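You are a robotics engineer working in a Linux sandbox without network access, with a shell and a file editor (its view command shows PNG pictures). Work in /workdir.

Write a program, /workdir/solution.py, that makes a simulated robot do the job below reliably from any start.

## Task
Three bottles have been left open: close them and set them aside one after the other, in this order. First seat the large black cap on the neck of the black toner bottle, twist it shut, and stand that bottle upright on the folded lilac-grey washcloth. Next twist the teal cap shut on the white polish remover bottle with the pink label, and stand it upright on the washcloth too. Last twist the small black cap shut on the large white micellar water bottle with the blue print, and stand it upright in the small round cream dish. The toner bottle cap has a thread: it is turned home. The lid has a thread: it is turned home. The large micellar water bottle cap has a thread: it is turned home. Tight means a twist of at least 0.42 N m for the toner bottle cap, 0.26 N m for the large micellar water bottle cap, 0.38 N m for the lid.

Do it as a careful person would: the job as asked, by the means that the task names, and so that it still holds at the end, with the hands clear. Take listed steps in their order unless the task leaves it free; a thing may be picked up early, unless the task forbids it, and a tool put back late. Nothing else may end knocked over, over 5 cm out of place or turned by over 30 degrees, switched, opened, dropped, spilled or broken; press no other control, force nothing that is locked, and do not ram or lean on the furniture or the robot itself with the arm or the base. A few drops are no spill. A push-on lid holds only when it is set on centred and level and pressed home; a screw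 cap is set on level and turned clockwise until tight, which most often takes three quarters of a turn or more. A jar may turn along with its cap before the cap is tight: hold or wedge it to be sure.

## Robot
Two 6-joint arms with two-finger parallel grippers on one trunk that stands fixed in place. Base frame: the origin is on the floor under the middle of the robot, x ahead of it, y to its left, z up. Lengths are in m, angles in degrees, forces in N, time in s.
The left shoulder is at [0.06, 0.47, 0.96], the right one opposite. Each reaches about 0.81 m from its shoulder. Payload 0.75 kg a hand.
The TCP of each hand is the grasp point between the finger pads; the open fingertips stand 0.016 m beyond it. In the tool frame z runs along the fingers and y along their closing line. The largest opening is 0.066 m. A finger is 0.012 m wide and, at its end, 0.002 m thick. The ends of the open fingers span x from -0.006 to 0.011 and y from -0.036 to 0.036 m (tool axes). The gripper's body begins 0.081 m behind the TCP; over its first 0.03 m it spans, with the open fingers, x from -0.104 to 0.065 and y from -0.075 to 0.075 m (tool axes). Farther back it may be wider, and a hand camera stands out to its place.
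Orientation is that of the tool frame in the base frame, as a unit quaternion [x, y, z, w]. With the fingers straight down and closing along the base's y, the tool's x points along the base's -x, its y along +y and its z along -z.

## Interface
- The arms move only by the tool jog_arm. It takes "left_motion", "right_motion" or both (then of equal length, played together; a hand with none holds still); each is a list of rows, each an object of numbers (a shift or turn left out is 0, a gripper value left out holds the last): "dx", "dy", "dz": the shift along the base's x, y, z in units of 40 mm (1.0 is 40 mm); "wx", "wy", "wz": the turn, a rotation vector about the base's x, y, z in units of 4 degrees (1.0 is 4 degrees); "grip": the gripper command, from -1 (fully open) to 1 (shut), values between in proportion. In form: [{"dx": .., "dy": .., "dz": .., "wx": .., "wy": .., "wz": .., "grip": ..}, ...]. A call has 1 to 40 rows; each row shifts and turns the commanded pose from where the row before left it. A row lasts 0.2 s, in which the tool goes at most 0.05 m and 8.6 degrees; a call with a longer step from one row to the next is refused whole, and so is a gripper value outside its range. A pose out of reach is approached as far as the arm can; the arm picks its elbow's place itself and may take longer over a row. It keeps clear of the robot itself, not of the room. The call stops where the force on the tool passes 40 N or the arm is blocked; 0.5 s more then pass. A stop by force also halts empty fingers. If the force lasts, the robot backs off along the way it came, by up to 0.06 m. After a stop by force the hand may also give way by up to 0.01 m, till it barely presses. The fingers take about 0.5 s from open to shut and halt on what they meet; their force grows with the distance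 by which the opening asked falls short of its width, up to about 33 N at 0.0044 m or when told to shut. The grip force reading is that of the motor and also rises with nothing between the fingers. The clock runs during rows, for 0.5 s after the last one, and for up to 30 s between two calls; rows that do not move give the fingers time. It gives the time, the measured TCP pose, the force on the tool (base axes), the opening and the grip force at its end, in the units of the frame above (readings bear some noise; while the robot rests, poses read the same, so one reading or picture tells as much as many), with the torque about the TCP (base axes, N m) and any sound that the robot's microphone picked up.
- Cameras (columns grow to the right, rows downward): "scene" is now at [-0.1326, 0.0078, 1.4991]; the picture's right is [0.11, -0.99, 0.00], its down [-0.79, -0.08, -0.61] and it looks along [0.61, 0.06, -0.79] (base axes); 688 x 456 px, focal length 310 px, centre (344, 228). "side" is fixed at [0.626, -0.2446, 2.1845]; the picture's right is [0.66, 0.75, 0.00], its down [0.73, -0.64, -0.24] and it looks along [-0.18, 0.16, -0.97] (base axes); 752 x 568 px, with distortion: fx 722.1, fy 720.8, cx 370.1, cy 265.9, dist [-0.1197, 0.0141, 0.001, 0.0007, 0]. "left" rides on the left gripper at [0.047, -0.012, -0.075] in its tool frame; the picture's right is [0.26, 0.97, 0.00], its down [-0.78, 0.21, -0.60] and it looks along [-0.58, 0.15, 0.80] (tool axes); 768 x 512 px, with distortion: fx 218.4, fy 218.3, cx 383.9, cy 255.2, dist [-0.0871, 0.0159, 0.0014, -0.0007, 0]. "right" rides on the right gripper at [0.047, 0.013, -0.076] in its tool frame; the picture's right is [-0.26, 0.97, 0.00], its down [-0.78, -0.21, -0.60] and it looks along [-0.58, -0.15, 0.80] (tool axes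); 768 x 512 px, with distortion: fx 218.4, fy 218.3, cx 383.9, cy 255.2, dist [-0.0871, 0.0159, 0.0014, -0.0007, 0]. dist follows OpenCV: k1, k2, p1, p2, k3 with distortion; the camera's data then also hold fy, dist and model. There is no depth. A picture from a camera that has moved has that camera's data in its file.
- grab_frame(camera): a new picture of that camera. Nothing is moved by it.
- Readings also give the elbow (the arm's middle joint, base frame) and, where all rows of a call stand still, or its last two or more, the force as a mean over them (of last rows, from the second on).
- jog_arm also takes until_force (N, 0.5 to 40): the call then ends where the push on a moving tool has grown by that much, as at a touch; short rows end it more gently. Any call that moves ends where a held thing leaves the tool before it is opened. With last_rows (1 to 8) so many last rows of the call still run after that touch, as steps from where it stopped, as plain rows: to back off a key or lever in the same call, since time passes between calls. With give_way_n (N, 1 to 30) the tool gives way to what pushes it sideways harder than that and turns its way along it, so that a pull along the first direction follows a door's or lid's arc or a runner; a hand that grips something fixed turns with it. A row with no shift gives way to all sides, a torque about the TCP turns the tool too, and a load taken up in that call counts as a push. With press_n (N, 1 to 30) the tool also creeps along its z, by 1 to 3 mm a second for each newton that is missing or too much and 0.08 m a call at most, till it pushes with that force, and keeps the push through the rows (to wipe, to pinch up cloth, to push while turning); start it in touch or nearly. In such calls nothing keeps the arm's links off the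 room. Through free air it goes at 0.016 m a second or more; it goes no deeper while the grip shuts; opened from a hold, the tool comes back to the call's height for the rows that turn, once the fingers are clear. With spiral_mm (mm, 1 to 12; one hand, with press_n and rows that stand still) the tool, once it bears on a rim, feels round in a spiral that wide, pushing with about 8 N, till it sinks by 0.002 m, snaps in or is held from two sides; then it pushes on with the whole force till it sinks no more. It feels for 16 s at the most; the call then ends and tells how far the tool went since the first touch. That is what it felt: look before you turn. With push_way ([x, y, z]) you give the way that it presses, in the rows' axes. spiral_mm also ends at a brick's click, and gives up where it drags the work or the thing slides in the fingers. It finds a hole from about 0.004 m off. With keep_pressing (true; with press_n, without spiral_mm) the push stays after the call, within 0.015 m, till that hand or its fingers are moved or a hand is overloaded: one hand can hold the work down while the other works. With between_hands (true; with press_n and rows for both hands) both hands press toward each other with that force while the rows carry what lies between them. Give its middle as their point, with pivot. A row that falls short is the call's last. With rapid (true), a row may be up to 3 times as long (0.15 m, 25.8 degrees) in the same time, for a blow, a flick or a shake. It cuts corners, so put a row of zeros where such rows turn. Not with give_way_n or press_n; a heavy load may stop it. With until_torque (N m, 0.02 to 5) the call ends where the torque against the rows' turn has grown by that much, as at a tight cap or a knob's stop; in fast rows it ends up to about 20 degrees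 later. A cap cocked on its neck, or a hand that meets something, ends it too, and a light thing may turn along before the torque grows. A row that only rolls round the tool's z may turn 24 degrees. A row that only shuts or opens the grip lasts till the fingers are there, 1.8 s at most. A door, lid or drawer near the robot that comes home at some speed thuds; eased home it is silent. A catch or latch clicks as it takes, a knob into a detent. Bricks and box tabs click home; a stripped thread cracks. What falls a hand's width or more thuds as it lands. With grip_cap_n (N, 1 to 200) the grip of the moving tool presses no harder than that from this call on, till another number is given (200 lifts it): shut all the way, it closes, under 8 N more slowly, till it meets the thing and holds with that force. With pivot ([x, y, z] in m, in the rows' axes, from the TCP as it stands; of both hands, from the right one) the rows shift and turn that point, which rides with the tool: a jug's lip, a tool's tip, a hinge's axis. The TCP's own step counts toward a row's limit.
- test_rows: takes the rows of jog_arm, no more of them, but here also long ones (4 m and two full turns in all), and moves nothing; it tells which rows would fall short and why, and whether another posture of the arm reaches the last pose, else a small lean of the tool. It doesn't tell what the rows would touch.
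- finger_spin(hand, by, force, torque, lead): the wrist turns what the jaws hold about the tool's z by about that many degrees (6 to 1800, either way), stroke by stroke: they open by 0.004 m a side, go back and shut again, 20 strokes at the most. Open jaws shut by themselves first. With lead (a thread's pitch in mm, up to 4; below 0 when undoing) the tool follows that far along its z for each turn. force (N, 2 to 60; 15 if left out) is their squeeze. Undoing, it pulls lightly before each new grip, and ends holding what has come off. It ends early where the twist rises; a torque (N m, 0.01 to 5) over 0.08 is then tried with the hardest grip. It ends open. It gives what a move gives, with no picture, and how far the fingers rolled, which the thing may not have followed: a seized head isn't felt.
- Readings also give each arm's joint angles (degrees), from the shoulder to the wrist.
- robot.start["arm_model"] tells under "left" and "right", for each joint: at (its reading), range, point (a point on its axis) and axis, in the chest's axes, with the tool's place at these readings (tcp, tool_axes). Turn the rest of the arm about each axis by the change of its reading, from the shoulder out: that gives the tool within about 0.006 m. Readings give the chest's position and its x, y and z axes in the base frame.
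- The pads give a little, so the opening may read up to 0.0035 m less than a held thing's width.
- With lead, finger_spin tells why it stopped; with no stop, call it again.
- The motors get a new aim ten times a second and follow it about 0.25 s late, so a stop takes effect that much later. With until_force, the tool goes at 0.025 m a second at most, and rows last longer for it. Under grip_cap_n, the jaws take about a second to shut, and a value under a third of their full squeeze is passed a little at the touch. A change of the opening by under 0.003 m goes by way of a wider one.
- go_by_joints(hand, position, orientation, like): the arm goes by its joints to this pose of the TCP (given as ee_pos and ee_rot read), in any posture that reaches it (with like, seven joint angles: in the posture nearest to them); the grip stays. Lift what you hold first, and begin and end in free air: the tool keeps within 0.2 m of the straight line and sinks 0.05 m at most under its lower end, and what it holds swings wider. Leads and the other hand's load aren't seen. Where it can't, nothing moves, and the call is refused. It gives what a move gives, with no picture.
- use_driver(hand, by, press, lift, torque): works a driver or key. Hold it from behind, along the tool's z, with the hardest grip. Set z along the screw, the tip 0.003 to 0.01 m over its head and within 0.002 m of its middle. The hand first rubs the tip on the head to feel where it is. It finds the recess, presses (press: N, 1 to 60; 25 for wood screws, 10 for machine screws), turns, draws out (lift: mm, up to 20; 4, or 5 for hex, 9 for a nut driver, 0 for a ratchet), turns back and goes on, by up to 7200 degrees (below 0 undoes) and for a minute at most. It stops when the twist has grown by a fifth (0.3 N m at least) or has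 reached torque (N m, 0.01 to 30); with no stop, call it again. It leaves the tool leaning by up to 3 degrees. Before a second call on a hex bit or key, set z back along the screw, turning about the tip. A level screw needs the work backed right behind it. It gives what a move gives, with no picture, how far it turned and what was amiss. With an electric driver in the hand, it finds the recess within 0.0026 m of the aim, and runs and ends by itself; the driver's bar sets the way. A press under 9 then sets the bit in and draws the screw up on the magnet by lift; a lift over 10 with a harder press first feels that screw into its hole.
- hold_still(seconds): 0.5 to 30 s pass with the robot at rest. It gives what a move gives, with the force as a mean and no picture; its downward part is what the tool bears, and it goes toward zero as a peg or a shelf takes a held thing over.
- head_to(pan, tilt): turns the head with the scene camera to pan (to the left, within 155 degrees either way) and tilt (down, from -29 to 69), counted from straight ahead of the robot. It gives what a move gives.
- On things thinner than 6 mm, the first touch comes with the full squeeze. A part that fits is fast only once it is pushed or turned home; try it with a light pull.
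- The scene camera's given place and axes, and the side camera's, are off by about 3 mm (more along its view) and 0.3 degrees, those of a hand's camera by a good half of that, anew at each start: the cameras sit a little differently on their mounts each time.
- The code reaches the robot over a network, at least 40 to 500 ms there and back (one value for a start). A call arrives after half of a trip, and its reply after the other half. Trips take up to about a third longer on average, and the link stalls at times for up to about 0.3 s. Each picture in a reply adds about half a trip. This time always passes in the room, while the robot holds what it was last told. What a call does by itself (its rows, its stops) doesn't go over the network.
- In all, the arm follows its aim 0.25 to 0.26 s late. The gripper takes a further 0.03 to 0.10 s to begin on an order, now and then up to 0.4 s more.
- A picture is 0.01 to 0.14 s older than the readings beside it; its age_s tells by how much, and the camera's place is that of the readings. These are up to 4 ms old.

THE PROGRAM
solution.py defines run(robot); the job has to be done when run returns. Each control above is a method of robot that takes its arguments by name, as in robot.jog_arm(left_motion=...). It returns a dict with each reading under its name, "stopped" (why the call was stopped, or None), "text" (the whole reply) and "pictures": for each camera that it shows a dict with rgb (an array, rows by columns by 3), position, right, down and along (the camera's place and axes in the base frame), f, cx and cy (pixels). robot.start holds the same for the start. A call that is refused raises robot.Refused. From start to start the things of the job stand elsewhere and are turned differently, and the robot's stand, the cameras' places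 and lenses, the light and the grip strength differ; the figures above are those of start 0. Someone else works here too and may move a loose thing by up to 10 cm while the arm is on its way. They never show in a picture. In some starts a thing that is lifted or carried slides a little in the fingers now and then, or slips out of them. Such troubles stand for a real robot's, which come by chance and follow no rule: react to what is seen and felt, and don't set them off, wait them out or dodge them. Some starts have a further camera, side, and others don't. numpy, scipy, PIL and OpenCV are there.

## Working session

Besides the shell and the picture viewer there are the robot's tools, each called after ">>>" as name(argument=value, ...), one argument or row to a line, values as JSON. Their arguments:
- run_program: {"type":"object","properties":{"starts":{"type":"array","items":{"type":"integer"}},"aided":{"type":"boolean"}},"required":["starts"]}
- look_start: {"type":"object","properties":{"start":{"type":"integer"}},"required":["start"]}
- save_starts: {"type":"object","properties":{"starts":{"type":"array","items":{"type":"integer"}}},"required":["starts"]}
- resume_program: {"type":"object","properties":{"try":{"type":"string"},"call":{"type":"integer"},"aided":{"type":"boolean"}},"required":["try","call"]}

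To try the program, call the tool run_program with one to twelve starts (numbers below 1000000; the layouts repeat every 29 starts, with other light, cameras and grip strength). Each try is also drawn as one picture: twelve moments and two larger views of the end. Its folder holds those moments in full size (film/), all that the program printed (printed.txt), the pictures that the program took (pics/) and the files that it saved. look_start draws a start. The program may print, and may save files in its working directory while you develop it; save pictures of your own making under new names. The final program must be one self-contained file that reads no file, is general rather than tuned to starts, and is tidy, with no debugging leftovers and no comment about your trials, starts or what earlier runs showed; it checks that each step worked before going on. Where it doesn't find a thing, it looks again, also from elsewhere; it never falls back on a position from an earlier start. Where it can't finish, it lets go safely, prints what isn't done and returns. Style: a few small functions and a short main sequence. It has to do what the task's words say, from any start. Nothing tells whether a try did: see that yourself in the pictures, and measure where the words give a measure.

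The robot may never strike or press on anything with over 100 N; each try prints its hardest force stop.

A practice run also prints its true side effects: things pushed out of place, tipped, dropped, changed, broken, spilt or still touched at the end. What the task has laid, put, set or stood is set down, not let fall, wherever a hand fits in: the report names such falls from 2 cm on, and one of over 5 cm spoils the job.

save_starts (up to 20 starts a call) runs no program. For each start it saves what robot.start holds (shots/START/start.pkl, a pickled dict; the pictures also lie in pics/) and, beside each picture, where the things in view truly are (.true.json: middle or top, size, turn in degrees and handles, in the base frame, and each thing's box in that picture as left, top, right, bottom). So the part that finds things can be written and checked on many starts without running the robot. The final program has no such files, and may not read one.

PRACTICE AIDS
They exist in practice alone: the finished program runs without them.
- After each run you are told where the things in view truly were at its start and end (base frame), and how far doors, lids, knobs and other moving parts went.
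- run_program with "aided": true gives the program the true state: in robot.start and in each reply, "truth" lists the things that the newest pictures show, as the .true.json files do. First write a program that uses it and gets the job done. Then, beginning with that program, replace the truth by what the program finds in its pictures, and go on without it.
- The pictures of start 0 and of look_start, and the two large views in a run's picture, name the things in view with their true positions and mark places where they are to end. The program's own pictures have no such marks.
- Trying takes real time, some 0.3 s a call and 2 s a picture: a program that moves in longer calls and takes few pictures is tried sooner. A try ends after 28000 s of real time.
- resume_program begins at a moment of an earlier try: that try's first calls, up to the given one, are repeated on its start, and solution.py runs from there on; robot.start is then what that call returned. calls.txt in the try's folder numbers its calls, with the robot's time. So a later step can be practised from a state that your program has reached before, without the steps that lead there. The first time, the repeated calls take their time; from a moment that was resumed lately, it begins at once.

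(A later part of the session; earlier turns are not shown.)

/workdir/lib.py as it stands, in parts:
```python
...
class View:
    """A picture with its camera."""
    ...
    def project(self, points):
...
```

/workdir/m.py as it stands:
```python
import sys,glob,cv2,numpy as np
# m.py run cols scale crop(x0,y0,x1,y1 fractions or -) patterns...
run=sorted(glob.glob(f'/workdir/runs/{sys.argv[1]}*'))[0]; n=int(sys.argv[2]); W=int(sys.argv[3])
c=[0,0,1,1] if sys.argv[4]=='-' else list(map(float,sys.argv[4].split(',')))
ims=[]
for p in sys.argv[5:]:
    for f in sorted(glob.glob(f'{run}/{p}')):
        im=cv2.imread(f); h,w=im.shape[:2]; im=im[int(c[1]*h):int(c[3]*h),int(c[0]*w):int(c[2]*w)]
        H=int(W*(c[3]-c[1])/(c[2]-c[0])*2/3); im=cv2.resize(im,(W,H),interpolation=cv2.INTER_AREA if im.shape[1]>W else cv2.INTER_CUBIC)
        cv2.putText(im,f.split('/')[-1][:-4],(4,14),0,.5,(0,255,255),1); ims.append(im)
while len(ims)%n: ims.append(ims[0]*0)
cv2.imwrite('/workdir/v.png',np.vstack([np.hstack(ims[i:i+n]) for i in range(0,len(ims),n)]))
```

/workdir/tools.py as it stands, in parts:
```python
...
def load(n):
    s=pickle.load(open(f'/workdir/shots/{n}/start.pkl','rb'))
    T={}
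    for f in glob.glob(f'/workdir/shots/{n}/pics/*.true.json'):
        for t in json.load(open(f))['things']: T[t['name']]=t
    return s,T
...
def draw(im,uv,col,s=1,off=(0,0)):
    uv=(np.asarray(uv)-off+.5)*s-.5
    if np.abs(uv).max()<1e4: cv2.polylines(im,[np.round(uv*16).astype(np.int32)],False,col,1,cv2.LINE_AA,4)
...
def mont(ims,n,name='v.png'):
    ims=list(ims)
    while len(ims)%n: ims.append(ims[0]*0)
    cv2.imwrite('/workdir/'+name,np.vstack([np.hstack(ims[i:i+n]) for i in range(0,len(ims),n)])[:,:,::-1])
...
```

```bash
cd /workdir && grep -v '^#[0-9]* [0-9]*s\|miss\|^>>' runs/009*/log.txt | cut -c1-230
```

```text
  SEARCH toner bottle 1 0.403 [ 0.4038 -0.1612  0.82  ] err[ 3.8 -3.2 -0. ] yaw 88 tilt 0 z[0.82, 0.976]
  SEARCH dish 1 0.536 [ 0.4498 -0.0195  0.82  ] err[-0.2 -2.5 -0.5] yaw -53 tilt 0 z[0.82, 0.853]
  SEARCH teal cap 1 0.377 [ 0.3486 -0.04    0.82  ] err[ 2.6 -5.   0. ] yaw -135 tilt 0 z[0.82, 0.838]
  SEARCH large black cap 1 0.504 [ 0.3033 -0.0798  0.82  ] err[-0.7 -1.8  0. ] yaw -135 tilt 0 z[0.82, 0.86]
  SEARCH small black cap 1 0.405 [ 0.3964 -0.0723  0.82  ] err[ 0.4 -1.3  0. ] yaw -135 tilt 0 z[0.82, 0.838]
  SEARCH micellar water bottle 1 0.193 [ 0.537  -0.3306  0.82  ] err[ 9.  -3.6  0. ] yaw 59 tilt 0 z[0.82, 0.954]
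  SEARCH polish remover bottle 1 0.134 [ 0.8007 -0.1622  0.82  ] err[289.7  33.8   0.5] yaw -155 tilt 0 z[0.82, 0.953]
#5 LOOK scene shift [-0.3  0.1  0.4] [0. 0. 0.] ton=0.78 dis=0.73 tea=0.78 lar=0.93 sma=0.86
#7 LOOK right shift [ 0.5 -5.5 -0. ] [-0.9  0.7  4.7] ton=0.75 dis=0.84 tea=1.00 lar=0.98 sma=0.93 [-0.4  0.1 -0.1 -0.2  1.1 -5.2] [-0.1 -0.3 -0.1]
#9 LOOK right shift [-0.5 -0.2 -0.3] [ 0.   0.3 -0. ] ton=0.73 dis=0.93 tea=0.89 lar=0.87 sma=0.84 [-0.5  0.1 -0.1  0.   1.3 -5.2] [-0.4 -0.6 -0.1]
#11 LOOK right shift [0.  0.5 0.6] [ 0.1 -0.1 -0. ] ton=0.86 dis=0.99 tea=0.90 lar=0.93 sma=0.96 [-0.5  0.1 -0.2  0.   1.3 -5.1] [-0.5 -0.5 -0.1]
  SEARCH micellar water bottle 4 0.177 [ 0.5308 -0.3329  0.82  ] err[ 2.8 -5.9  0. ] yaw 59 tilt 0 z[0.82, 0.954]
  SEARCH polish remover bottle 4 0.033 [ 0.7985 -0.1602  0.82  ] err[287.5  35.8   0.5] yaw -155 tilt 0 z[0.82, 0.953]
#12 LOOK right shift [-0.2 -0.1  0.2] [-0.  0.  0.] ton=0.86 dis=0.96 tea=0.86 lar=0.93 sma=0.96 [-0.5  0.1 -0.2  0.   1.3 -5.1] [-0.5 -0.5 -0.1]
#14 LOOK right shift [-0.1  0.  -0.3] [ 0.  -0.1 -0.1] ton=0.73 dis=0.87 tea=0.72 lar=1.00 sma=0.86 [-0.4 -0.1  0.1 -0.   1.1 -5. ] [-0.7 -0.6 -0.4]
#16 LOOK right shift [-0.3 -0.3 -0.2] [-0.1  0.1  0. ] ton=0.76 dis=0.98 tea=0.88 sma=0.76 [-0.4 -0.1  0.2  0.   1.1 -5. ] [-0.7 -0.6 -0.4]
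#18 LOOK right shift [0.1 0.1 0.1] [0.1 0.  0. ] ton=0.61 dis=0.95 tea=0.98 lar=0.96 sma=0.90 [-0.5 -0.1  0.2  0.1  1.1 -5.1] [-0.7 -0.5 -0.5]
  SEARCH polish remover bottle 7 0.085 [ 0.5091 -0.1979  0.82  ] err[-1.9 -1.9  0.5] yaw -155 tilt 0 z[0.82, 0.953]
#19 LOOK right shift [-0.1  0.2 -0.1] [ 0.1  0.  -0. ] ton=0.67 dis=0.97 tea=0.99 lar=0.95 sma=0.92 pol=0.88 [-0.5 -0.1  0.2  0.2  1.1 -5.1] [-0.7 -0.5 -0.5]
<< survey #19 
<< find_cloth #20 (array([0.5887, 0.1757, 0.832 ]), array([0.7431, 0.6691, 0.    ]))
<< work_place #20 [ 0.3986 -0.1609  0.82  ] | ton [ 0.3986 -0.1609  0.82  ] err[-1.4 -2.9 -0. ] yaw 88 tilt 0 z[0.82, 0.976] | lar [ 0.3032 -0.0799  0.82  ] err[-0.8 -1.9  0. ] yaw -135 tilt 0 z[0.82, 0.86]
<< bring #20  | ton [ 0.3986 -0.1609  0.82  ] err[-1.4 -2.9 -0. ] yaw 88 tilt 0 z[0.82, 0.976] | lar [ 0.3032 -0.0799  0.82  ] err[-0.8 -1.9  0. ] yaw -135 tilt 0 z[0.82, 0.86]
#22 LOOK right shift [ 0.1 -0.9 -0.7] [-0.2  0.  -0. ] ton=0.77 dis=0.79 tea=0.97 lar=0.92 sma=0.81 mic=0.79 pol=0.73 [-0.5 -0.1  0.4  0.1  1.1 -5.1] [-0.7 -0.5 -0.5]
#24 LOOK right shift [ 0.5 -0.9 -0.1] [-0.1  0.  -0.1] ton=0.88 dis=0.83 tea=0.98 lar=0.80 [-0.6 -0.1  0.4  0.1  1.2 -5.1] [-0.7 -0.6 -0.6]
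#32 LOOK right shift [ 0.  -0.1 -0.1] [-0.  0. -0.] ton=0.79 dis=0.76 tea=0.97 lar=0.73 [-0.6 -0.1  0.4  0.1  1.2 -5.1] [-0.7 -0.6 -0.5]
<< take #33  | lar [ 0.3031 -0.0805  0.82  ] err[-1.9 -2.5 -1. ] yaw -134 tilt 0 z[0.82, 0.861]
#36 LOOK right shift [-0.2  0.9  0.1] [0.4 0.  0. ] ton=0.72 dis=0.98 tea=0.98 sma=0.78 mic=0.86 pol=0.79 [-0.7 -0.2  0.5  0.4  0.9 -5.1] [-0.7 -0.6 -0.5]
<< fetch_cap #36  | ton [ 0.3985 -0.1615  0.82  ] err[-1.5 -3.5 -0. ] yaw 88 tilt 0 z[0.82, 0.976] | lar [ 0.3783 -0.1798  1.0081] err[-1.8 -3.1 -0.9] yaw 18 tilt 1 z[1.009, 1.05]
#38 LOOK left shift [-9.8 -3.7 -7.6] [ 1.6  0.7 -2.3] ton=0.94 dis=0.82 tea=0.87 sma=0.91 mic=0.76 pol=0.77 [-0.6  0.4  0.   2.1  1.3 -0.8] [ 0.  -0.1  0.1]
#40 LOOK left shift [-1.6 -0.3  1. ] [-0.1 -0.  -0. ] ton=0.80 pol=0.75 [-0.8  0.2  0.2  1.8  1.2 -0.6] [ 0.3 -0.1  0.6]
#42 LOOK left shift [-0.2 -0.1 -0.9] [-0.2  0.1  0. ] ton=0.79 dis=0.77 pol=0.71 [-0.8  0.4  0.2  1.7  0.9 -0.7] [ 0.3 -0.1  0.5]
#50 LOOK left shift [0.1 0.4 0.9] [-0.1 -0.1  0. ] ton=0.74 pol=0.78 [-0.8  0.2  0.4  1.7  0.7 -0.7] [ 0.2 -0.2  0.8]
<< take #51  | ton [ 0.3971 -0.1599  0.82  ] err[-4.9 -2.9 -0. ] yaw 88 tilt 0 z[0.82, 0.976]
#53 LOOK right shift [-0.4 -0.3  0.3] [ 0. -0. -0.] mic=0.91 pol=0.82 ton=0.85 [-0.4 -0.3  0.5  0.4  0.9 -5. ] [-0.7 -0.6 -0.3]
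#54 LOOK right shift [0. 0. 0.] [ 0. -0. -0.] mic=0.92 pol=0.80 ton=0.84 [-0.4 -0.3  0.6  0.4  0.9 -5. ] [-0.7 -0.6 -0.2]
  HELD large black cap True 0.88 [ 1.3  0.1 36.7] [-0.03  -0.009 -1.   ] foot [ 0.3778 -0.1782  0.9913] err[-3.9 -1.4 -0.7] yaw 19 tilt 0 z[0.992, 1.032]
#57 LOOK right shift [ 0.2  0.  -0.3] [ 0.  0. -0.] dis=0.96 mic=0.88 pol=0.72 ton=0.83 [-0.5 -0.2  0.6  0.5  0.9 -5. ] [-0.7 -0.6 -0.3]
  HELD large black cap True 0.95 [ 2.2 -0.3 35. ] [-0.04  -0.015 -0.999] foot [ 0.402  -0.1566  0.9884] err[-3.8 -1.9 -1.6] yaw 19 tilt 0 z[0.99, 1.03]
#67 LOOK right shift [ 0.1 -0.3  0.3] [ 0. -0. -0.] dis=0.98 mic=0.91 pol=0.73 ton=0.50 [-0.5 -0.3  0.6  0.5  0.9 -5. ] [-0.8 -0.6 -0.3]
  HELD large black cap True 0.90 [ 1.6 -0.1 35. ] [-0.031 -0.028 -0.999] foot [ 0.4015 -0.1588  0.9645] err[-3.5 -1.8 -0.6] yaw 19 tilt 0 z[0.965, 1.005]
<< seat #67  | ton [ 0.3984 -0.1595  0.8198] err[-4.3 -0.7 -0.2] yaw 89 tilt 0 z[0.82, 0.976] | lar [ 0.4015 -0.1588  0.9645] err[-3.5 -1.8 -0.6] yaw 19 tilt 0 z[0.965, 1.005]
<< tighten #86  | lar [ 0.4015 -0.1588  0.9645] err[-3.5 -0.8  1.4] yaw 119 tilt 0 z[0.962, 1.003]
<< let_go #90  | lar [ 0.3995 -0.16    0.9617] err[-4.6 -2.9 -0.4] yaw 119 tilt 0 z[0.962, 1.003]
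<< route #91 [[ 0.3987 -0.1632  0.9708] [ 0.5147  0.0703  0.9708] [ 0.641   0.2188  0.9708]] | ton [ 0.3984 -0.1595  0.8198] err[-4.3 -0.7 -0.2] yaw 89 tilt 0 z[0.82, 0.976]
<< carry #98  | ton [ 0.3984 -0.1595  0.8198] err[-241.3 -381.7  -52.2] yaw 127 tilt 1 z[0.872, 1.028]
#99 LOOK scene shift [ 0.3 -0.1 -0.1] [ 0.  0. -0.] dis=0.63 tea=0.78 sma=0.86 mic=0.50 pol=0.72
#100 LOOK right shift [0.2 0.1 0.1] [-0.  -0.1 -0. ] dis=0.64 mic=0.70 pol=0.72 [-0.5 -0.3  0.5  0.4  0.9 -5. ] [-0.8 -0.6 -0.4]
<< let_go #117  | ton [0.6401 0.2202 0.832 ] err[-1.9 -1.8  4. ] yaw 127 tilt 0 z[0.828, 0.984]
<< set_down #117  | ton [0.6401 0.2202 0.832 ] err[-1.9 -1.8  4. ] yaw 127 tilt 0 z[0.828, 0.984]
#119 LOOK scene shift [ 0.  -0.1  0. ] [0. 0. 0.] dis=0.63 tea=0.71 sma=0.86 mic=0.50 pol=0.68 ton=0.70
<< stand #119  | ton [0.6402 0.2198 0.832 ] err[-1.8 -2.2  4. ] yaw 127 tilt 0 z[0.828, 0.984] | lar [0.6396 0.2227 0.9677] err[-2.2  0.2 -2.3] yaw 157 tilt 0 z[0.97, 1.01]
<< work_place #119 [ 0.4176 -0.1911  0.82  ] | pol [ 0.5071 -0.198   0.82  ] err[-3.9 -2.   0.5] yaw -155 tilt 0 z[0.82, 0.953] | tea [ 0.3438 -0.0365  0.82  ] err[-2.2 -1.5 -0. ] yaw -135 tilt 0 z[0.82, 0.838]
#121 LOOK right shift [-0.3  0.1 -0.3] [-0.1  0.   0.1] dis=0.94 tea=0.91 sma=0.79 mic=0.85 pol=0.84 [-0.4 -0.2  0.5  0.3  0.9 -5.1] [-0.8 -0.6 -0.4]
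#123 LOOK right shift [-0.1  0.2  0. ] [-0. -0. -0.] dis=0.98 tea=0.96 sma=0.79 mic=0.97 pol=0.82 [-0.4 -0.2  0.5  0.3  1.  -5. ] [-0.8 -0.6 -0.3]
#129 LOOK right shift [ 0.2 -0.3  0.7] [-0.1 -0.1 -0. ] dis=0.89 sma=0.76 mic=0.86 pol=0.81 [-0.3 -0.2  0.4  0.2  1.  -5. ] [-0.8 -0.6 -0.2]
<< take #130  | pol [ 0.5068 -0.1985  0.8199] err[-4.2 -1.5 -0.6] yaw -155 tilt 0 z[0.82, 0.953]
<< route #130 [[ 0.5072 -0.1985  0.9376] [ 0.4626 -0.1948  0.9376] [ 0.418  -0.1911  0.9376]] | pol [ 0.5068 -0.1985  0.8199] err[-4.2 -1.5 -0.6] yaw -155 tilt 0 z[0.82, 0.953]
<< carry #134  | pol [ 0.5068 -0.1985  0.8199] err[ 85.8  -9.5 -32.6] yaw -148 tilt 0 z[0.853, 0.986]
<< let_go #145  | pol [ 0.4196 -0.1887  0.82  ] err[-3.4 -0.7  0.5] yaw -149 tilt 0 z[0.82, 0.953]
<< set_down #145  | pol [ 0.4196 -0.1887  0.82  ] err[-3.4 -0.7  0.5] yaw -149 tilt 0 z[0.82, 0.953]
#146 LOOK right shift [-0.3  0.6 -0.1] [0.1 0.1 0.1] dis=0.90 tea=0.81 sma=0.94 mic=0.84 ton=0.49 pol=0.80 [-0.3 -0.2  0.4  0.3  1.  -5. ] [-0.8 -0.6 -0.3]
<< bring #146  | pol [ 0.4193 -0.1898  0.82  ] err[-3.7 -1.8  0.5] yaw -149 tilt 0 z[0.82, 0.953] | tea [ 0.3435 -0.036   0.82  ] err[-2.5 -1.  -0. ] yaw -135 tilt 0 z[0.82, 0.838]
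#148 LOOK right shift [-0.4 -0.2 -0.1] [-0.1  0.1  0. ] dis=0.86 tea=0.91 sma=0.89 mic=0.96 pol=0.76 [-0.3 -0.2  0.4  0.3  1.2 -5. ] [-0.8 -0.6 -0.3]
#150 LOOK right shift [ 0.4 -0.4 -0.5] [-0.1  0.1 -0. ] dis=0.86 tea=0.92 sma=0.87 pol=0.69 [-0.4 -0.1  0.4  0.3  1.2 -5.1] [-0.8 -0.6 -0.2]
#158 LOOK right shift [ 0.  -0.2 -0.3] [-0.  0. -0.] dis=0.82 tea=0.88 sma=0.86 [-0.4 -0.1  0.4  0.3  1.2 -5.1] [-0.8 -0.6 -0.2]
<< take #159  | tea [ 0.3434 -0.0363  0.82  ] err[-3.6 -0.3 -0. ] yaw -135 tilt 1 z[0.82, 0.838]
#162 LOOK right shift [0.3 0.8 0.6] [ 0.3 -0.1 -0.1] dis=0.99 sma=0.83 mic=0.88 pol=0.86 [-0.4 -0.1  0.3  0.5  1.1 -5. ] [-0.8 -0.6 -0.4]
<< fetch_cap #162  | pol [ 0.4195 -0.1894  0.82  ] err[-3.5 -1.4  0.5] yaw -149 tilt 0 z[0.82, 0.953] | tea [ 0.3948 -0.2078  1.0267] err[-4.2 -2.9 -0.3] yaw 59 tilt 1 z[1.027, 1.045]
#164 LOOK left shift [-0.3  0.5 -0.6] [0.2 0.1 0. ] dis=0.81 sma=0.89 mic=0.77 ton=0.33 pol=0.83 [-0.8  0.1  0.6  1.7  0.9 -0.7] [ 0.7 -0.2  0.8]
#166 LOOK left shift [0.3 0.  1.5] [-0.1 -0.1  0. ] pol=0.73 [-0.8 -0.   0.6  1.7  0.9 -0.7] [ 1.  -0.2  0.9]
#168 LOOK left shift [-0.   0.  -0.3] [0. 0. 0.] sma=0.52 pol=0.68 [-0.8 -0.   0.6  1.7  0.9 -0.7] [ 1.  -0.2  0.9]
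#177 LOOK left shift [-0.3 -0.2  0.3] [-0.1  0.1  0. ] pol=0.64 [-0.8 -0.   0.6  1.6  0.9 -0.8] [ 0.9 -0.2  0.9]
<< take #180  | pol [ 0.4194 -0.1894  0.82  ] err[-6.6 -3.4 -1.5] yaw -149 tilt 1 z[0.821, 0.955]
#182 LOOK right shift [-0.1 -0.3  0.2] [-0. -0.  0.] mic=0.87 pol=0.92 [-0.4 -0.2  0.4  0.4  1.1 -5. ] [-0.9 -0.6 -0.2]
#183 LOOK right shift [-0. -0.  0.] [-0. -0.  0.] mic=0.86 pol=0.95 [-0.4 -0.2  0.4  0.4  1.1 -5. ] [-0.9 -0.6 -0.2]
  HELD teal cap True 0.86 [ 1.4  0.  17.8] [-0.007 -0.017 -1.   ] foot [ 0.3945 -0.2067  0.9682] err[-2.6 -0.7  0.2] yaw 59 tilt 1 z[0.967, 0.986]
#186 LOOK right shift [-0.1 -0.2  0. ] [ 0.   0.1 -0.1] dis=0.92 mic=0.89 pol=0.50 [-0.4 -0.2  0.4  0.5  1.1 -5. ] [-0.9 -0.6 -0.2]
  HELD teal cap True 0.97 [ 1.6 -0.4 17.7] [-0.009 -0.014 -1.   ] foot [ 0.424  -0.1864  0.9572] err[-4.1 -1.3 -0.8] yaw 58 tilt 1 z[0.958, 0.976]
#196 LOOK right shift [ 0.  -0.1 -0.1] [0. 0. 0.] dis=0.91 mic=0.91 pol=0.27 [-0.4 -0.2  0.4  0.5  1.1 -5. ] [-0.9 -0.6 -0.2]
  HELD teal cap True 0.93 [ 1.4 -0.4 17.8] [-0.009 -0.013 -1.   ] foot [ 0.4243 -0.1856  0.9443] err[-4.  -0.6  0.3] yaw 58 tilt 1 z[0.944, 0.963]
!! seat #196 the teal cap did not go over the neck
Traceback (most recent call last):
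  File "solution.py", line 1015, in run
    try: _run(Spy(robot))
         ~~~~^^^^^^^^^^^^
  File "solution.py", line 936, in run
    seat(world, bottle, cap)
    ~~~~^^^^^^^^^^^^^^^^^^^^
  File "solution.py", line 1006, in g
    try: r=f(*a,**k)
           ~^^^^^^^^
  File "solution.py", line 890, in seat
    raise Trouble(f"the {cap.name} did not go over the neck")
<run_path>.Trouble: the teal cap did not go over the neck
```

```bash
cd /workdir && python3 m.py 009 3 600 .25,.1,.75,.8 'fit_050*' 'fit_054*' 'fit_067*' 'fit_177*' 'fit_183*' 'fit_196*'; awk '/^#51 /,/^#91 /' runs/009*/log.txt | grep -v LOOK | cut -c1-130 | sed 's/ o 0.*q/ q/'
```

```text
#51 119s L4g p [0.4103, -0.1591, 0.927] F [-8.8, 12.8, 5.0] T [0.14, 0.15, 0.06] q [-0.5, -22.3, 0.8]
<< take #51  | ton [ 0.3971 -0.1599  0.82  ] err[-4.9 -2.9 -0. ] yaw 88 tilt 0 z[0.82, 0.976]
>> seat #51 toner bottle large black cap
#52 120s R1 p [0.3795, -0.1739, 1.029] F [1.2, 1.5, 5.5] T [-0.3, 0.23, -0.07] q [-0.5, 87.4, -167.9]
     miss [ 1.   0.  -0.2] [-0.03  0.2  -0.24 -0.1   0.11  0.1 ]
  HELD large black cap True 0.88 [ 1.3  0.1 36.7] [-0.03  -0.009 -1.   ] foot [ 0.3778 -0.1782  0.9913] err[-3.9 -1.4 -0.7] yaw 19
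#55 124s R4 p [0.4017, -0.1535, 1.0219] F [-13.4, -12.5, -6.0] T [0.27, -0.32, -0.05] q [-0.5, 89.9, -168.4]
     miss [-0.7 -0.1 -3.3] [ 0.08  0.25  0.26 -0.08  0.   -0.4 ]
#56 125s R1 p [0.403, -0.1531, 1.0245] F [2.0, 2.1, -7.4] T [0.14, -0.26, 0.01] q [-0.4, 90.1, -168.2]
     miss [ 0.6  0.3 -0.8] [-0.03  0.28 -0.29  0.02  0.2  -0.2 ]
  HELD large black cap True 0.95 [ 2.2 -0.3 35. ] [-0.04  -0.015 -0.999] foot [ 0.402  -0.1566  0.9884] err[-3.8 -1.9 -1.6] yaw 19
#58 127s R2 p [0.4017, -0.1541, 1.018] F [15.6, 14.8, 6.0] T [-0.29, 0.2, 0.03] q [-0.4, 88.2, -168.1]
     miss [-0.4  0.2  2.1] [ 0.01 -0.13 -0.2   0.08  0.21 -0.1 ]
#59 128s R1 p [0.4026, -0.1544, 1.0153] F [-6.0, -5.7, -0.7] T [0.04, 0.06, 0.04] q [-0.6, 87.9, -167.7]
     miss [ 0.5 -0.1 -0.6] [-0.    0.06  0.02 -0.12 -0.09  0.3 ]
#60 129s R1 p [0.4021, -0.1543, 1.0136] F [16.6, 14.6, 6.1] T [-0.31, 0.21, -0.05] q [-0.6, 87.8, -168.0]
     miss [ 0.  -0.   0.7] [ 0.05  0.12 -0.33 -0.12  0.37  0.  ]
#61 131s R2 p [0.4023, -0.1541, 1.0124] F [9.9, 11.0, 1.9] T [-0.16, 0.07, -0.01] q [-0.4, 86.8, -168.0]
     miss [0.2 0.2 2.5] [-0.04 -0.26 -0.08  0.08 -0.07  0.  ]
#62 132s R2 p [0.4022, -0.154, 1.0075] F [1.6, 2.3, 6.6] T [-0.24, 0.3, -0.03] q [-0.4, 86.4, -168.0]
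     miss [0.1 0.3 0.6] [-0.02  0.02 -0.15  0.08  0.09  0.  ]
#63 133s R2 p [0.4018, -0.1543, 1.0042] F [2.7, 1.9, 6.9] T [-0.25, 0.31, 0.0] q [-0.4, 86.0, -168.0]
     miss [-0.3 -0.   0.4] [-0.01  0.05 -0.15  0.08  0.25  0.  ]
#64 135s R2 p [0.4019, -0.1548, 1.0004] F [5.7, 5.0, 9.9] T [-0.2, 0.48, 0.01] q [-0.5, 85.1, -168.0]
     miss [-0.2 -0.6 -0.5] [-0.02 -0.09  0.22 -0.02 -0.1   0.  ]
#65 136s R1 p [0.4022, -0.1547, 1.0003] F [10.9, 8.3, 16.6] T [-0.31, 0.66, 0.02] q [-0.6, 84.7, -168.0]
     miss [ 0.1 -0.5  2.4] [ 0.   -0.29 -0.02 -0.12  0.05  0.  ]
#66 137s R2 p [0.4024, -0.1547, 1.0003] F [8.8, 7.9, 18.2] T [-0.56, 0.49, 0.01] q [-0.5, 84.1, -168.0]
     miss [ 0.3 -0.5  5.4] [-0.06 -0.63 -0.06 -0.02 -0.01  0.  ]
  HELD large black cap True 0.90 [ 1.6 -0.1 35. ] [-0.031 -0.028 -0.999] foot [ 0.4015 -0.1588  0.9645] err[-3.5 -1.8 -0.6] yaw 19
<< seat #67  | ton [ 0.3984 -0.1595  0.8198] err[-4.3 -0.7 -0.2] yaw 89 tilt 0 z[0.82, 0.976] | lar [ 0.4015 -0.1588  0.9645] err[
>> tighten #67 large black cap
#68 140s R2 p [0.4024, -0.1549, 1.0003] F [-2.8, -3.8, 7.7] T [-0.05, -0.15, 0.08] q [-0.5, 84.0, -153.7]
#69 141s R2 p [0.4024, -0.1549, 1.0001] F [2.9, 2.5, 14.0] T [-0.73, 0.27, 0.05] q [-0.5, 84.1, -138.6]
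#70 142s R2 p [0.4023, -0.1549, 0.9999] F [-0.2, -0.9, 10.6] T [-0.67, 0.02, 0.06] q [-0.6, 84.1, -123.6]
#71 144s R2 p [0.4022, -0.1549, 0.9995] F [1.9, 1.3, 13.7] T [-0.96, 0.24, 0.07] q [-0.7, 84.1, -108.6]
#72 145s R2 p [0.4021, -0.1549, 0.9994] F [-6.1, -6.1, 5.6] T [-0.46, -0.06, 0.09] q [-0.7, 84.1, -93.3]
#73 146s R2 p [0.4021, -0.1549, 0.9992] F [-0.9, -1.3, 10.3] T [-0.56, 0.13, 0.09] q [-0.7, 84.1, -78.7]
#74 148s R2 p [0.4021, -0.1549, 0.9991] F [-6.0, -6.3, 6.5] T [-0.4, 0.11, 0.08] q [-0.6, 84.1, -63.5]
#75 149s R2 p [0.4022, -0.1549, 0.999] F [-0.4, -1.6, 11.0] T [-0.33, 0.53, 0.1] q [-0.6, 84.1, -48.2]
#76 150s R2 p [0.4022, -0.155, 0.9989] F [-0.7, -1.6, 10.6] T [-0.34, 0.41, 0.07] q [-0.5, 84.1, -33.6]
#77 152s R2 p [0.4025, -0.1549, 0.9987] F [6.9, 4.4, 15.3] T [-0.35, 0.82, 0.08] q [-0.5, 84.0, -18.2]
#78 153s R2 p [0.4026, -0.155, 0.9985] F [1.0, -0.2, 10.1] T [-0.26, 0.5, 0.05] q [-0.4, 84.0, -3.6]
#79 154s R2 p [0.4028, -0.1549, 0.9985] F [-3.1, -5.0, 5.4] T [0.17, 0.28, 0.01] q [-0.5, 84.0, 11.6]
#80 156s R2 p [0.403, -0.1549, 0.9983] F [1.9, -1.0, 9.5] T [-0.18, 0.47, 0.06] q [-0.5, 83.9, 26.7]
#81 157s R2 p [0.4032, -0.155, 0.9981] F [5.1, 1.3, 11.0] T [-0.28, 0.53, 0.05] q [-0.5, 83.9, 41.9]
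#82 158s R2 p [0.4032, -0.1551, 0.998] F [1.0, -0.3, 9.9] T [-0.32, 0.14, 0.08] q [-0.6, 83.9, 56.4]
#83 160s R2 p [0.4032, -0.1555, 0.9978] F [0.4, -0.3, 10.2] T [-0.36, 0.07, 0.08] q [-0.6, 83.9, 71.3]
#84 161s R2 p [0.4031, -0.1557, 0.9976] F [-3.8, -6.0, 7.2] T [-0.18, -0.03, 0.45] q [-0.6, 83.9, 85.1]
#85 162s R1 p [0.403, -0.1557, 0.9976] F [1.8, -1.5, 10.6] T [-0.43, 0.55, 0.58] q [-0.7, 83.9, 88.9]
#86 163s R1 p [0.403, -0.1557, 0.9975] F [-4.7, -8.2, 5.6] T [-0.23, 0.05, 0.73] q [-0.7, 84.0, 92.2]
<< tighten #86  | lar [ 0.4015 -0.1588  0.9645] err[-3.5 -0.8  1.4] yaw 119 tilt 0 z[0.962, 1.003]
>> let_go #86 large black cap
#87 165s R2 p [0.4027, -0.156, 0.9977] F [-10.0, -10.3, -10.1] T [0.27, -0.38, 0.04] q [-0.7, 84.1, 92.3]
     miss [-0.3 -0.3  0.2] [-0.   -0.03  0.01  0.    0.1   0.1 ]
#88 167s R4g p [0.4027, -0.156, 0.9981] F [-5.3, -4.7, -5.9] T [0.32, -0.29, -0.01] q [-0.5, 84.2, 92.4]
#89 168s R2 p [0.4029, -0.1557, 1.0353] F [-13.6, -12.4, -7.7] T [0.3, -0.2, 0.01] q [-0.5, 91.4, 92.4]
     miss [ 0.3  0.4 -0.8] [ 0.02 -0.06  0.25 -0.03 -0.41  0.2 ]
#90 170s R1 p [0.4023, -0.1552, 1.0401] F [-12.7, -11.9, -7.7] T [0.2, -0.35, -0.02] q [-0.3, 93.1, 92.4]
     miss [-0.2  1.  -0.7] [ 0.03  0.34 -0.39  0.17  0.36  0.2 ]
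<< let_go #90  | lar [ 0.3995 -0.16    0.9617] err[-4.6 -2.9 -0.4] yaw 119 tilt 0 z[0.962, 1.003]
#91 173s R14 p [0.2523, -0.3479, 1.1077] F [7.3, 6.0, 5.8] T [0.19, -0.36, -0.03] q [-0.8, 97.3, 0.5]
```

View /workdir/v.png

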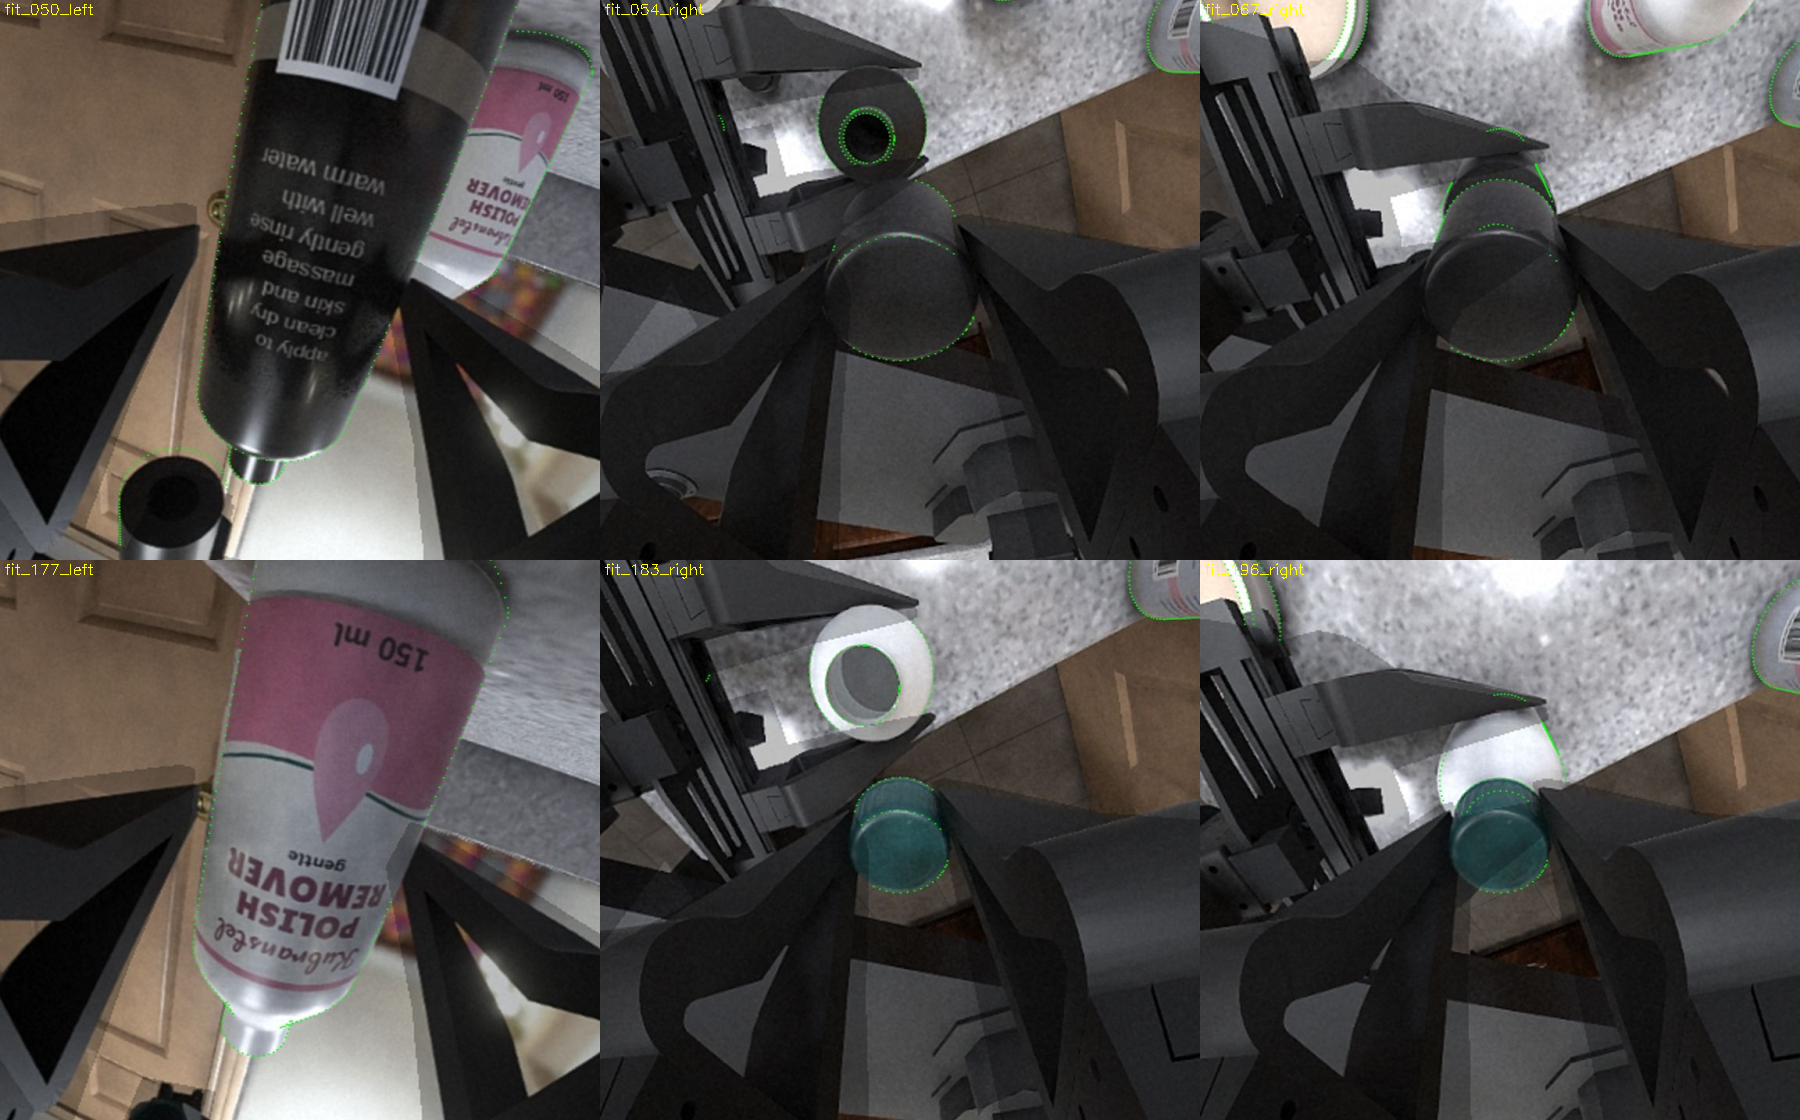

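```bash
cd /workdir && awk '/^#37 /,/^#52 /' runs/009*/log.txt | cut -c1-150; awk '/^#169 /,/^#181 /' runs/009*/log.txt | cut -c1-150; python3 m.py 009 2 900 - 'fit_038*' 'fit_050*' 'fit_053*' 'fit_099*'
```

```text
#37 99s L24 p [0.2772, 0.0651, 0.9358] F [-5.5, 9.8, 5.2] T [-0.29, -0.15, 0.08] o 0.0659 0.0 q [-0.1, -53.5, -0.2]
     miss [-0.1  0.5  0.8] [ 0.05 -0.1   0.13  0.1  -0.23  0.2 ]
#38 LOOK left shift [-9.8 -3.7 -7.6] [ 1.6  0.7 -2.3] ton=0.94 dis=0.82 tea=0.87 sma=0.91 mic=0.76 pol=0.77 [-0.6  0.4  0.   2.1  1.3 -0.8] [ 0.  -0.1
#39 104s L11 p [0.3797, -0.1058, 0.9404] F [-8.7, 13.0, 4.3] T [-0.3, -0.08, 0.04] o 0.0659 0.0 q [0.3, -30.8, 0.7]
     miss [-1.2  1.1 -3.5] [-0.1   0.05  0.38 -0.3   0.02  0.09]
#40 LOOK left shift [-1.6 -0.3  1. ] [-0.1 -0.  -0. ] ton=0.80 pol=0.75 [-0.8  0.2  0.2  1.8  1.2 -0.6] [ 0.3 -0.1  0.6]
#41 106s L1 p [0.3831, -0.1067, 0.9269] F [-6.7, 8.7, 6.0] T [0.26, 0.17, 0.07] o 0.0659 0.0 q [-0.5, -32.5, 1.2]
     miss [ 1.1 -1.1  1. ] [ 0.12  0.06 -0.45  0.5   0.45 -0.47]
#42 LOOK left shift [-0.2 -0.1 -0.9] [-0.2  0.1  0. ] ton=0.79 dis=0.77 pol=0.71 [-0.8  0.4  0.2  1.7  0.9 -0.7] [ 0.3 -0.1  0.5]
#43 108s L1 p [0.3839, -0.1067, 0.9283] F [8.2, -14.8, -6.3] T [0.29, 0.21, 0.0] o 0.0659 0.0 q [-0.3, -33.0, 1.0]
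     miss [ 1.7 -1.   1.5] [ 0.14  0.25 -0.42  0.3  -0.37 -0.41]
#44 109s L1 p [0.383, -0.1057, 0.9254] F [9.1, -14.5, -9.4] T [-0.24, -0.23, -0.1] o 0.0659 0.0 q [0.2, -32.6, 0.3]
     miss [ 0.8  0.  -1.4] [ 0.03  0.19 -0.13 -0.2   0.03  0.29]
#45 110s L1 p [0.3828, -0.1056, 0.925] F [8.0, -11.7, -9.5] T [-0.31, -0.23, -0.08] o 0.0659 0.1 q [0.2, -32.5, 0.3]
     miss [ 0.6  0.2 -1.8] [ 0.02  0.17 -0.09 -0.2   0.13  0.29]
#46 111s L1 p [0.3809, -0.1064, 0.9258] F [8.4, -15.0, -8.4] T [0.31, 0.17, 0.09] o 0.0659 0.0 q [-0.4, -32.5, 1.1]
     miss [-1.2 -0.6 -1. ] [-0.06  0.06 -0.02  0.4   0.13 -0.51]
#47 112s L1 p [0.3824, -0.1057, 0.9281] F [6.4, -11.5, -7.0] T [0.38, 0.15, -0.06] o 0.0659 0.1 q [0.4, -32.6, -0.1]
     miss [0.3 0.  1.3] [-0.04 -0.12 -0.01 -0.4   0.03  0.69]
#48 115s L8 p [0.4085, -0.1581, 0.9304] F [-10.0, 17.7, 4.0] T [-0.31, -0.12, 0.04] o 0.0659 0.1 q [0.0, -22.9, 1.0]
     miss [-1.8  0.4  3.1] [-0.11 -0.5   0.53 -0.   -0.3  -0.24]
#49 116s L1 p [0.4101, -0.1589, 0.9273] F [-9.1, 13.9, 4.6] T [-0.32, -0.15, 0.02] o 0.0659 0.0 q [0.1, -22.5, 0.4]
     miss [-0.2 -0.4  0. ] [-0.04  0.03 -0.08 -0.1   0.1   0.36]
#50 LOOK left shift [0.1 0.4 0.9] [-0.1 -0.1  0. ] ton=0.74 pol=0.78 [-0.8  0.2  0.4  1.7  0.7 -0.7] [ 0.2 -0.2  0.8]
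#51 119s L4g p [0.4103, -0.1591, 0.927] F [-8.8, 12.8, 5.0] T [0.14, 0.15, 0.06] o 0.0394 33.2 q [-0.5, -22.3, 0.8]
<< take #51  | ton [ 0.3971 -0.1599  0.82  ] err[-4.9 -2.9 -0. ] yaw 88 tilt 0 z[0.82, 0.976]
>> seat #51 toner bottle large black cap
#52 120s R1 p [0.3795, -0.1739, 1.029] F [1.2, 1.5, 5.5] T [-0.3, 0.23, -0.07] o 0.0374 33.0 q [-0.5, 87.4, -167.9]
#169 305s L1 p [0.4036, -0.136, 0.8902] F [9.8, -15.9, -8.2] T [0.35, 0.2, -0.03] o 0.0659 0.0 q [0.4, -30.0, 0.0]
     miss [-0.7 -0.  -5.1] [-0.11  0.43 -0.09 -0.4   0.14  0.6 ]
#170 306s L1 p [0.4046, -0.1355, 0.8918] F [6.8, -14.5, -9.7] T [-0.03, 0.05, 0.06] o 0.0659 0.1 q [-0.2, -30.5, 0.9]
     miss [ 0.3  0.4 -3.5] [ 0.07  0.4  -0.02  0.2  -0.36 -0.3 ]
#171 307s L1 p [0.4047, -0.1355, 0.8943] F [6.1, -7.1, -10.2] T [-0.27, -0.19, -0.07] o 0.0659 0.1 q [0.0, -30.1, 0.7]
     miss [ 0.5  0.4 -1. ] [ 0.05  0.06  0.01 -0.    0.04 -0.1 ]
#172 310s L8 p [0.4337, -0.1889, 0.9013] F [-11.9, 22.0, 5.3] T [-0.25, -0.21, -0.04] o 0.0659 0.1 q [0.5, -17.9, 0.6]
     miss [ 1.3 -0.7  5.6] [ 0.03 -0.18 -0.33 -0.5  -0.19  0.2 ]
#173 311s L1 p [0.4324, -0.1901, 0.8975] F [-0.4, 1.2, 4.2] T [-0.29, -0.03, 0.03] o 0.0659 0.0 q [-0.7, -17.6, 1.4]
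     miss [ 0.1 -1.8  1.8] [-0.01  0.26 -0.7   0.7   0.11 -0.6 ]
#174 312s L1 p [0.432, -0.1888, 0.8939] F [11.4, -20.1, -5.8] T [0.31, 0.19, 0.0] o 0.0659 0.1 q [-0.8, -17.5, 1.4]
     miss [-0.3 -0.5 -1.8] [ 0.02  0.21 -0.22  0.8   0.21 -0.6 ]
#175 313s L1 p [0.4326, -0.187, 0.8909] F [13.7, -21.5, -7.3] T [0.33, 0.11, -0.02] o 0.0659 0.1 q [0.7, -17.9, 0.1]
     miss [ 0.2  1.3 -4.7] [ 0.01  0.23  0.29 -0.7  -0.19  0.7 ]
#176 314s L1 p [0.4313, -0.1875, 0.8913] F [-2.4, 3.2, -7.8] T [-0.32, -0.12, 0.05] o 0.0659 0.1 q [-0.4, -17.8, 1.1]
     miss [-1.1  0.9 -4.3] [-0.01  0.11  0.39  0.4  -0.09 -0.3 ]
#177 LOOK left shift [-0.3 -0.2  0.3] [-0.1  0.1  0. ] pol=0.64 [-0.8 -0.   0.6  1.6  0.9 -0.8] [ 0.9 -0.2  0.9]
#178 316s L1 p [0.433, -0.1874, 0.8931] F [-0.7, 1.9, -9.6] T [-0.26, -0.22, -0.01] o 0.0659 0.1 q [0.2, -17.6, 0.9]
     miss [ 0.3  0.6 -2.2] [ 0.02  0.09  0.08 -0.2   0.13 -0.27]
#179 317s L1 p [0.4334, -0.1877, 0.8957] F [0.9, -2.6, -8.5] T [0.29, 0.2, 0.02] o 0.0659 0.0 q [0.1, -18.0, 0.4]
     miss [0.6 0.2 0.4] [ 0.05  0.04  0.01 -0.1  -0.27  0.23]
#180 319s L4g p [0.4339, -0.1879, 0.8986] F [-0.6, 0.9, -1.9] T [-0.29, -0.13, 0.03] o 0.0432 32.9 q [-0.6, -18.0, 0.9]
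<< take #180  | pol [ 0.4194 -0.1894  0.82  ] err[-6.6 -3.4 -1.5] yaw -149 tilt 1 z[0.821, 0.955]
>> seat #180 polish remover bottle teal cap
#181 321s R4 p [0.3965, -0.2029, 0.9864] F [1.4, 0.1, 5.1] T [-0.15, 0.34, -0.01] o 0.0259 32.9 q [-0.6, 78.7, -168.1]
```

View /workdir/v.png

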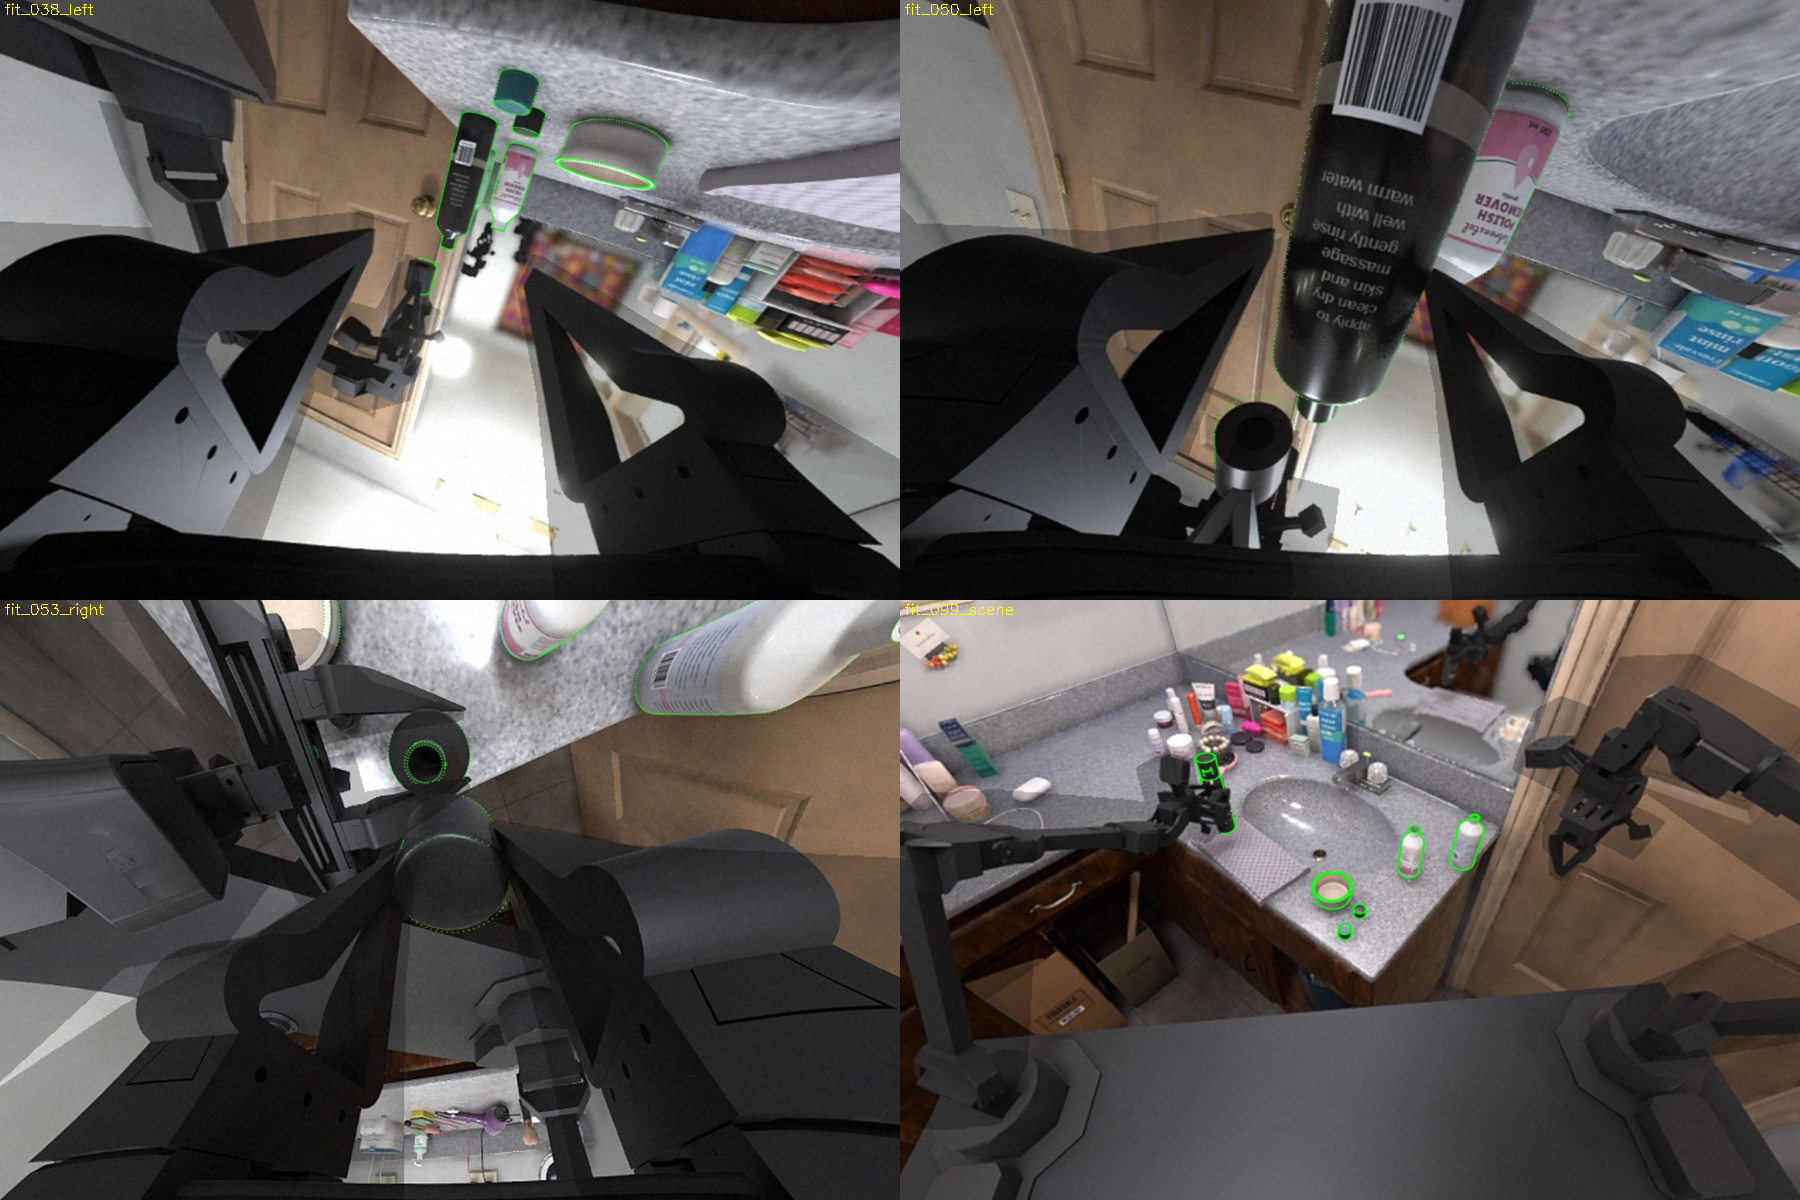

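```bash
cd /workdir && cat > a13.py <<'E'
from tools import *
from lib import *
ims=[]
for n,a in ((0,'right'),(7,'right'),(12,'right'),(3,'left'),(7,'left'),(20,'left')):
    s,T=load(n); v=View(s['pictures'][a]); R=Rot.from_quat(s[a+'_ee_rot']).as_matrix(); p=s[a+'_ee_pos']
    im=cv2.resize((255*(v.image[160:400,240:540]/255)**.6).astype(np.uint8),None,fx=2,fy=2,interpolation=cv2.INTER_CUBIC)
    for sg in (1,-1):
        P=np.array([[-.014,.033,-.03],[-.006,.033,.016],[.011,.033,.016],[.019,.033,-.03]])*[1,sg,1]
        draw(im,v.project(P@R.T+p),(0,255,0),2,(240,160))
    ims.append(im)
mont(ims,3)
E
python3 a13.py
```

```text
(no output)
```

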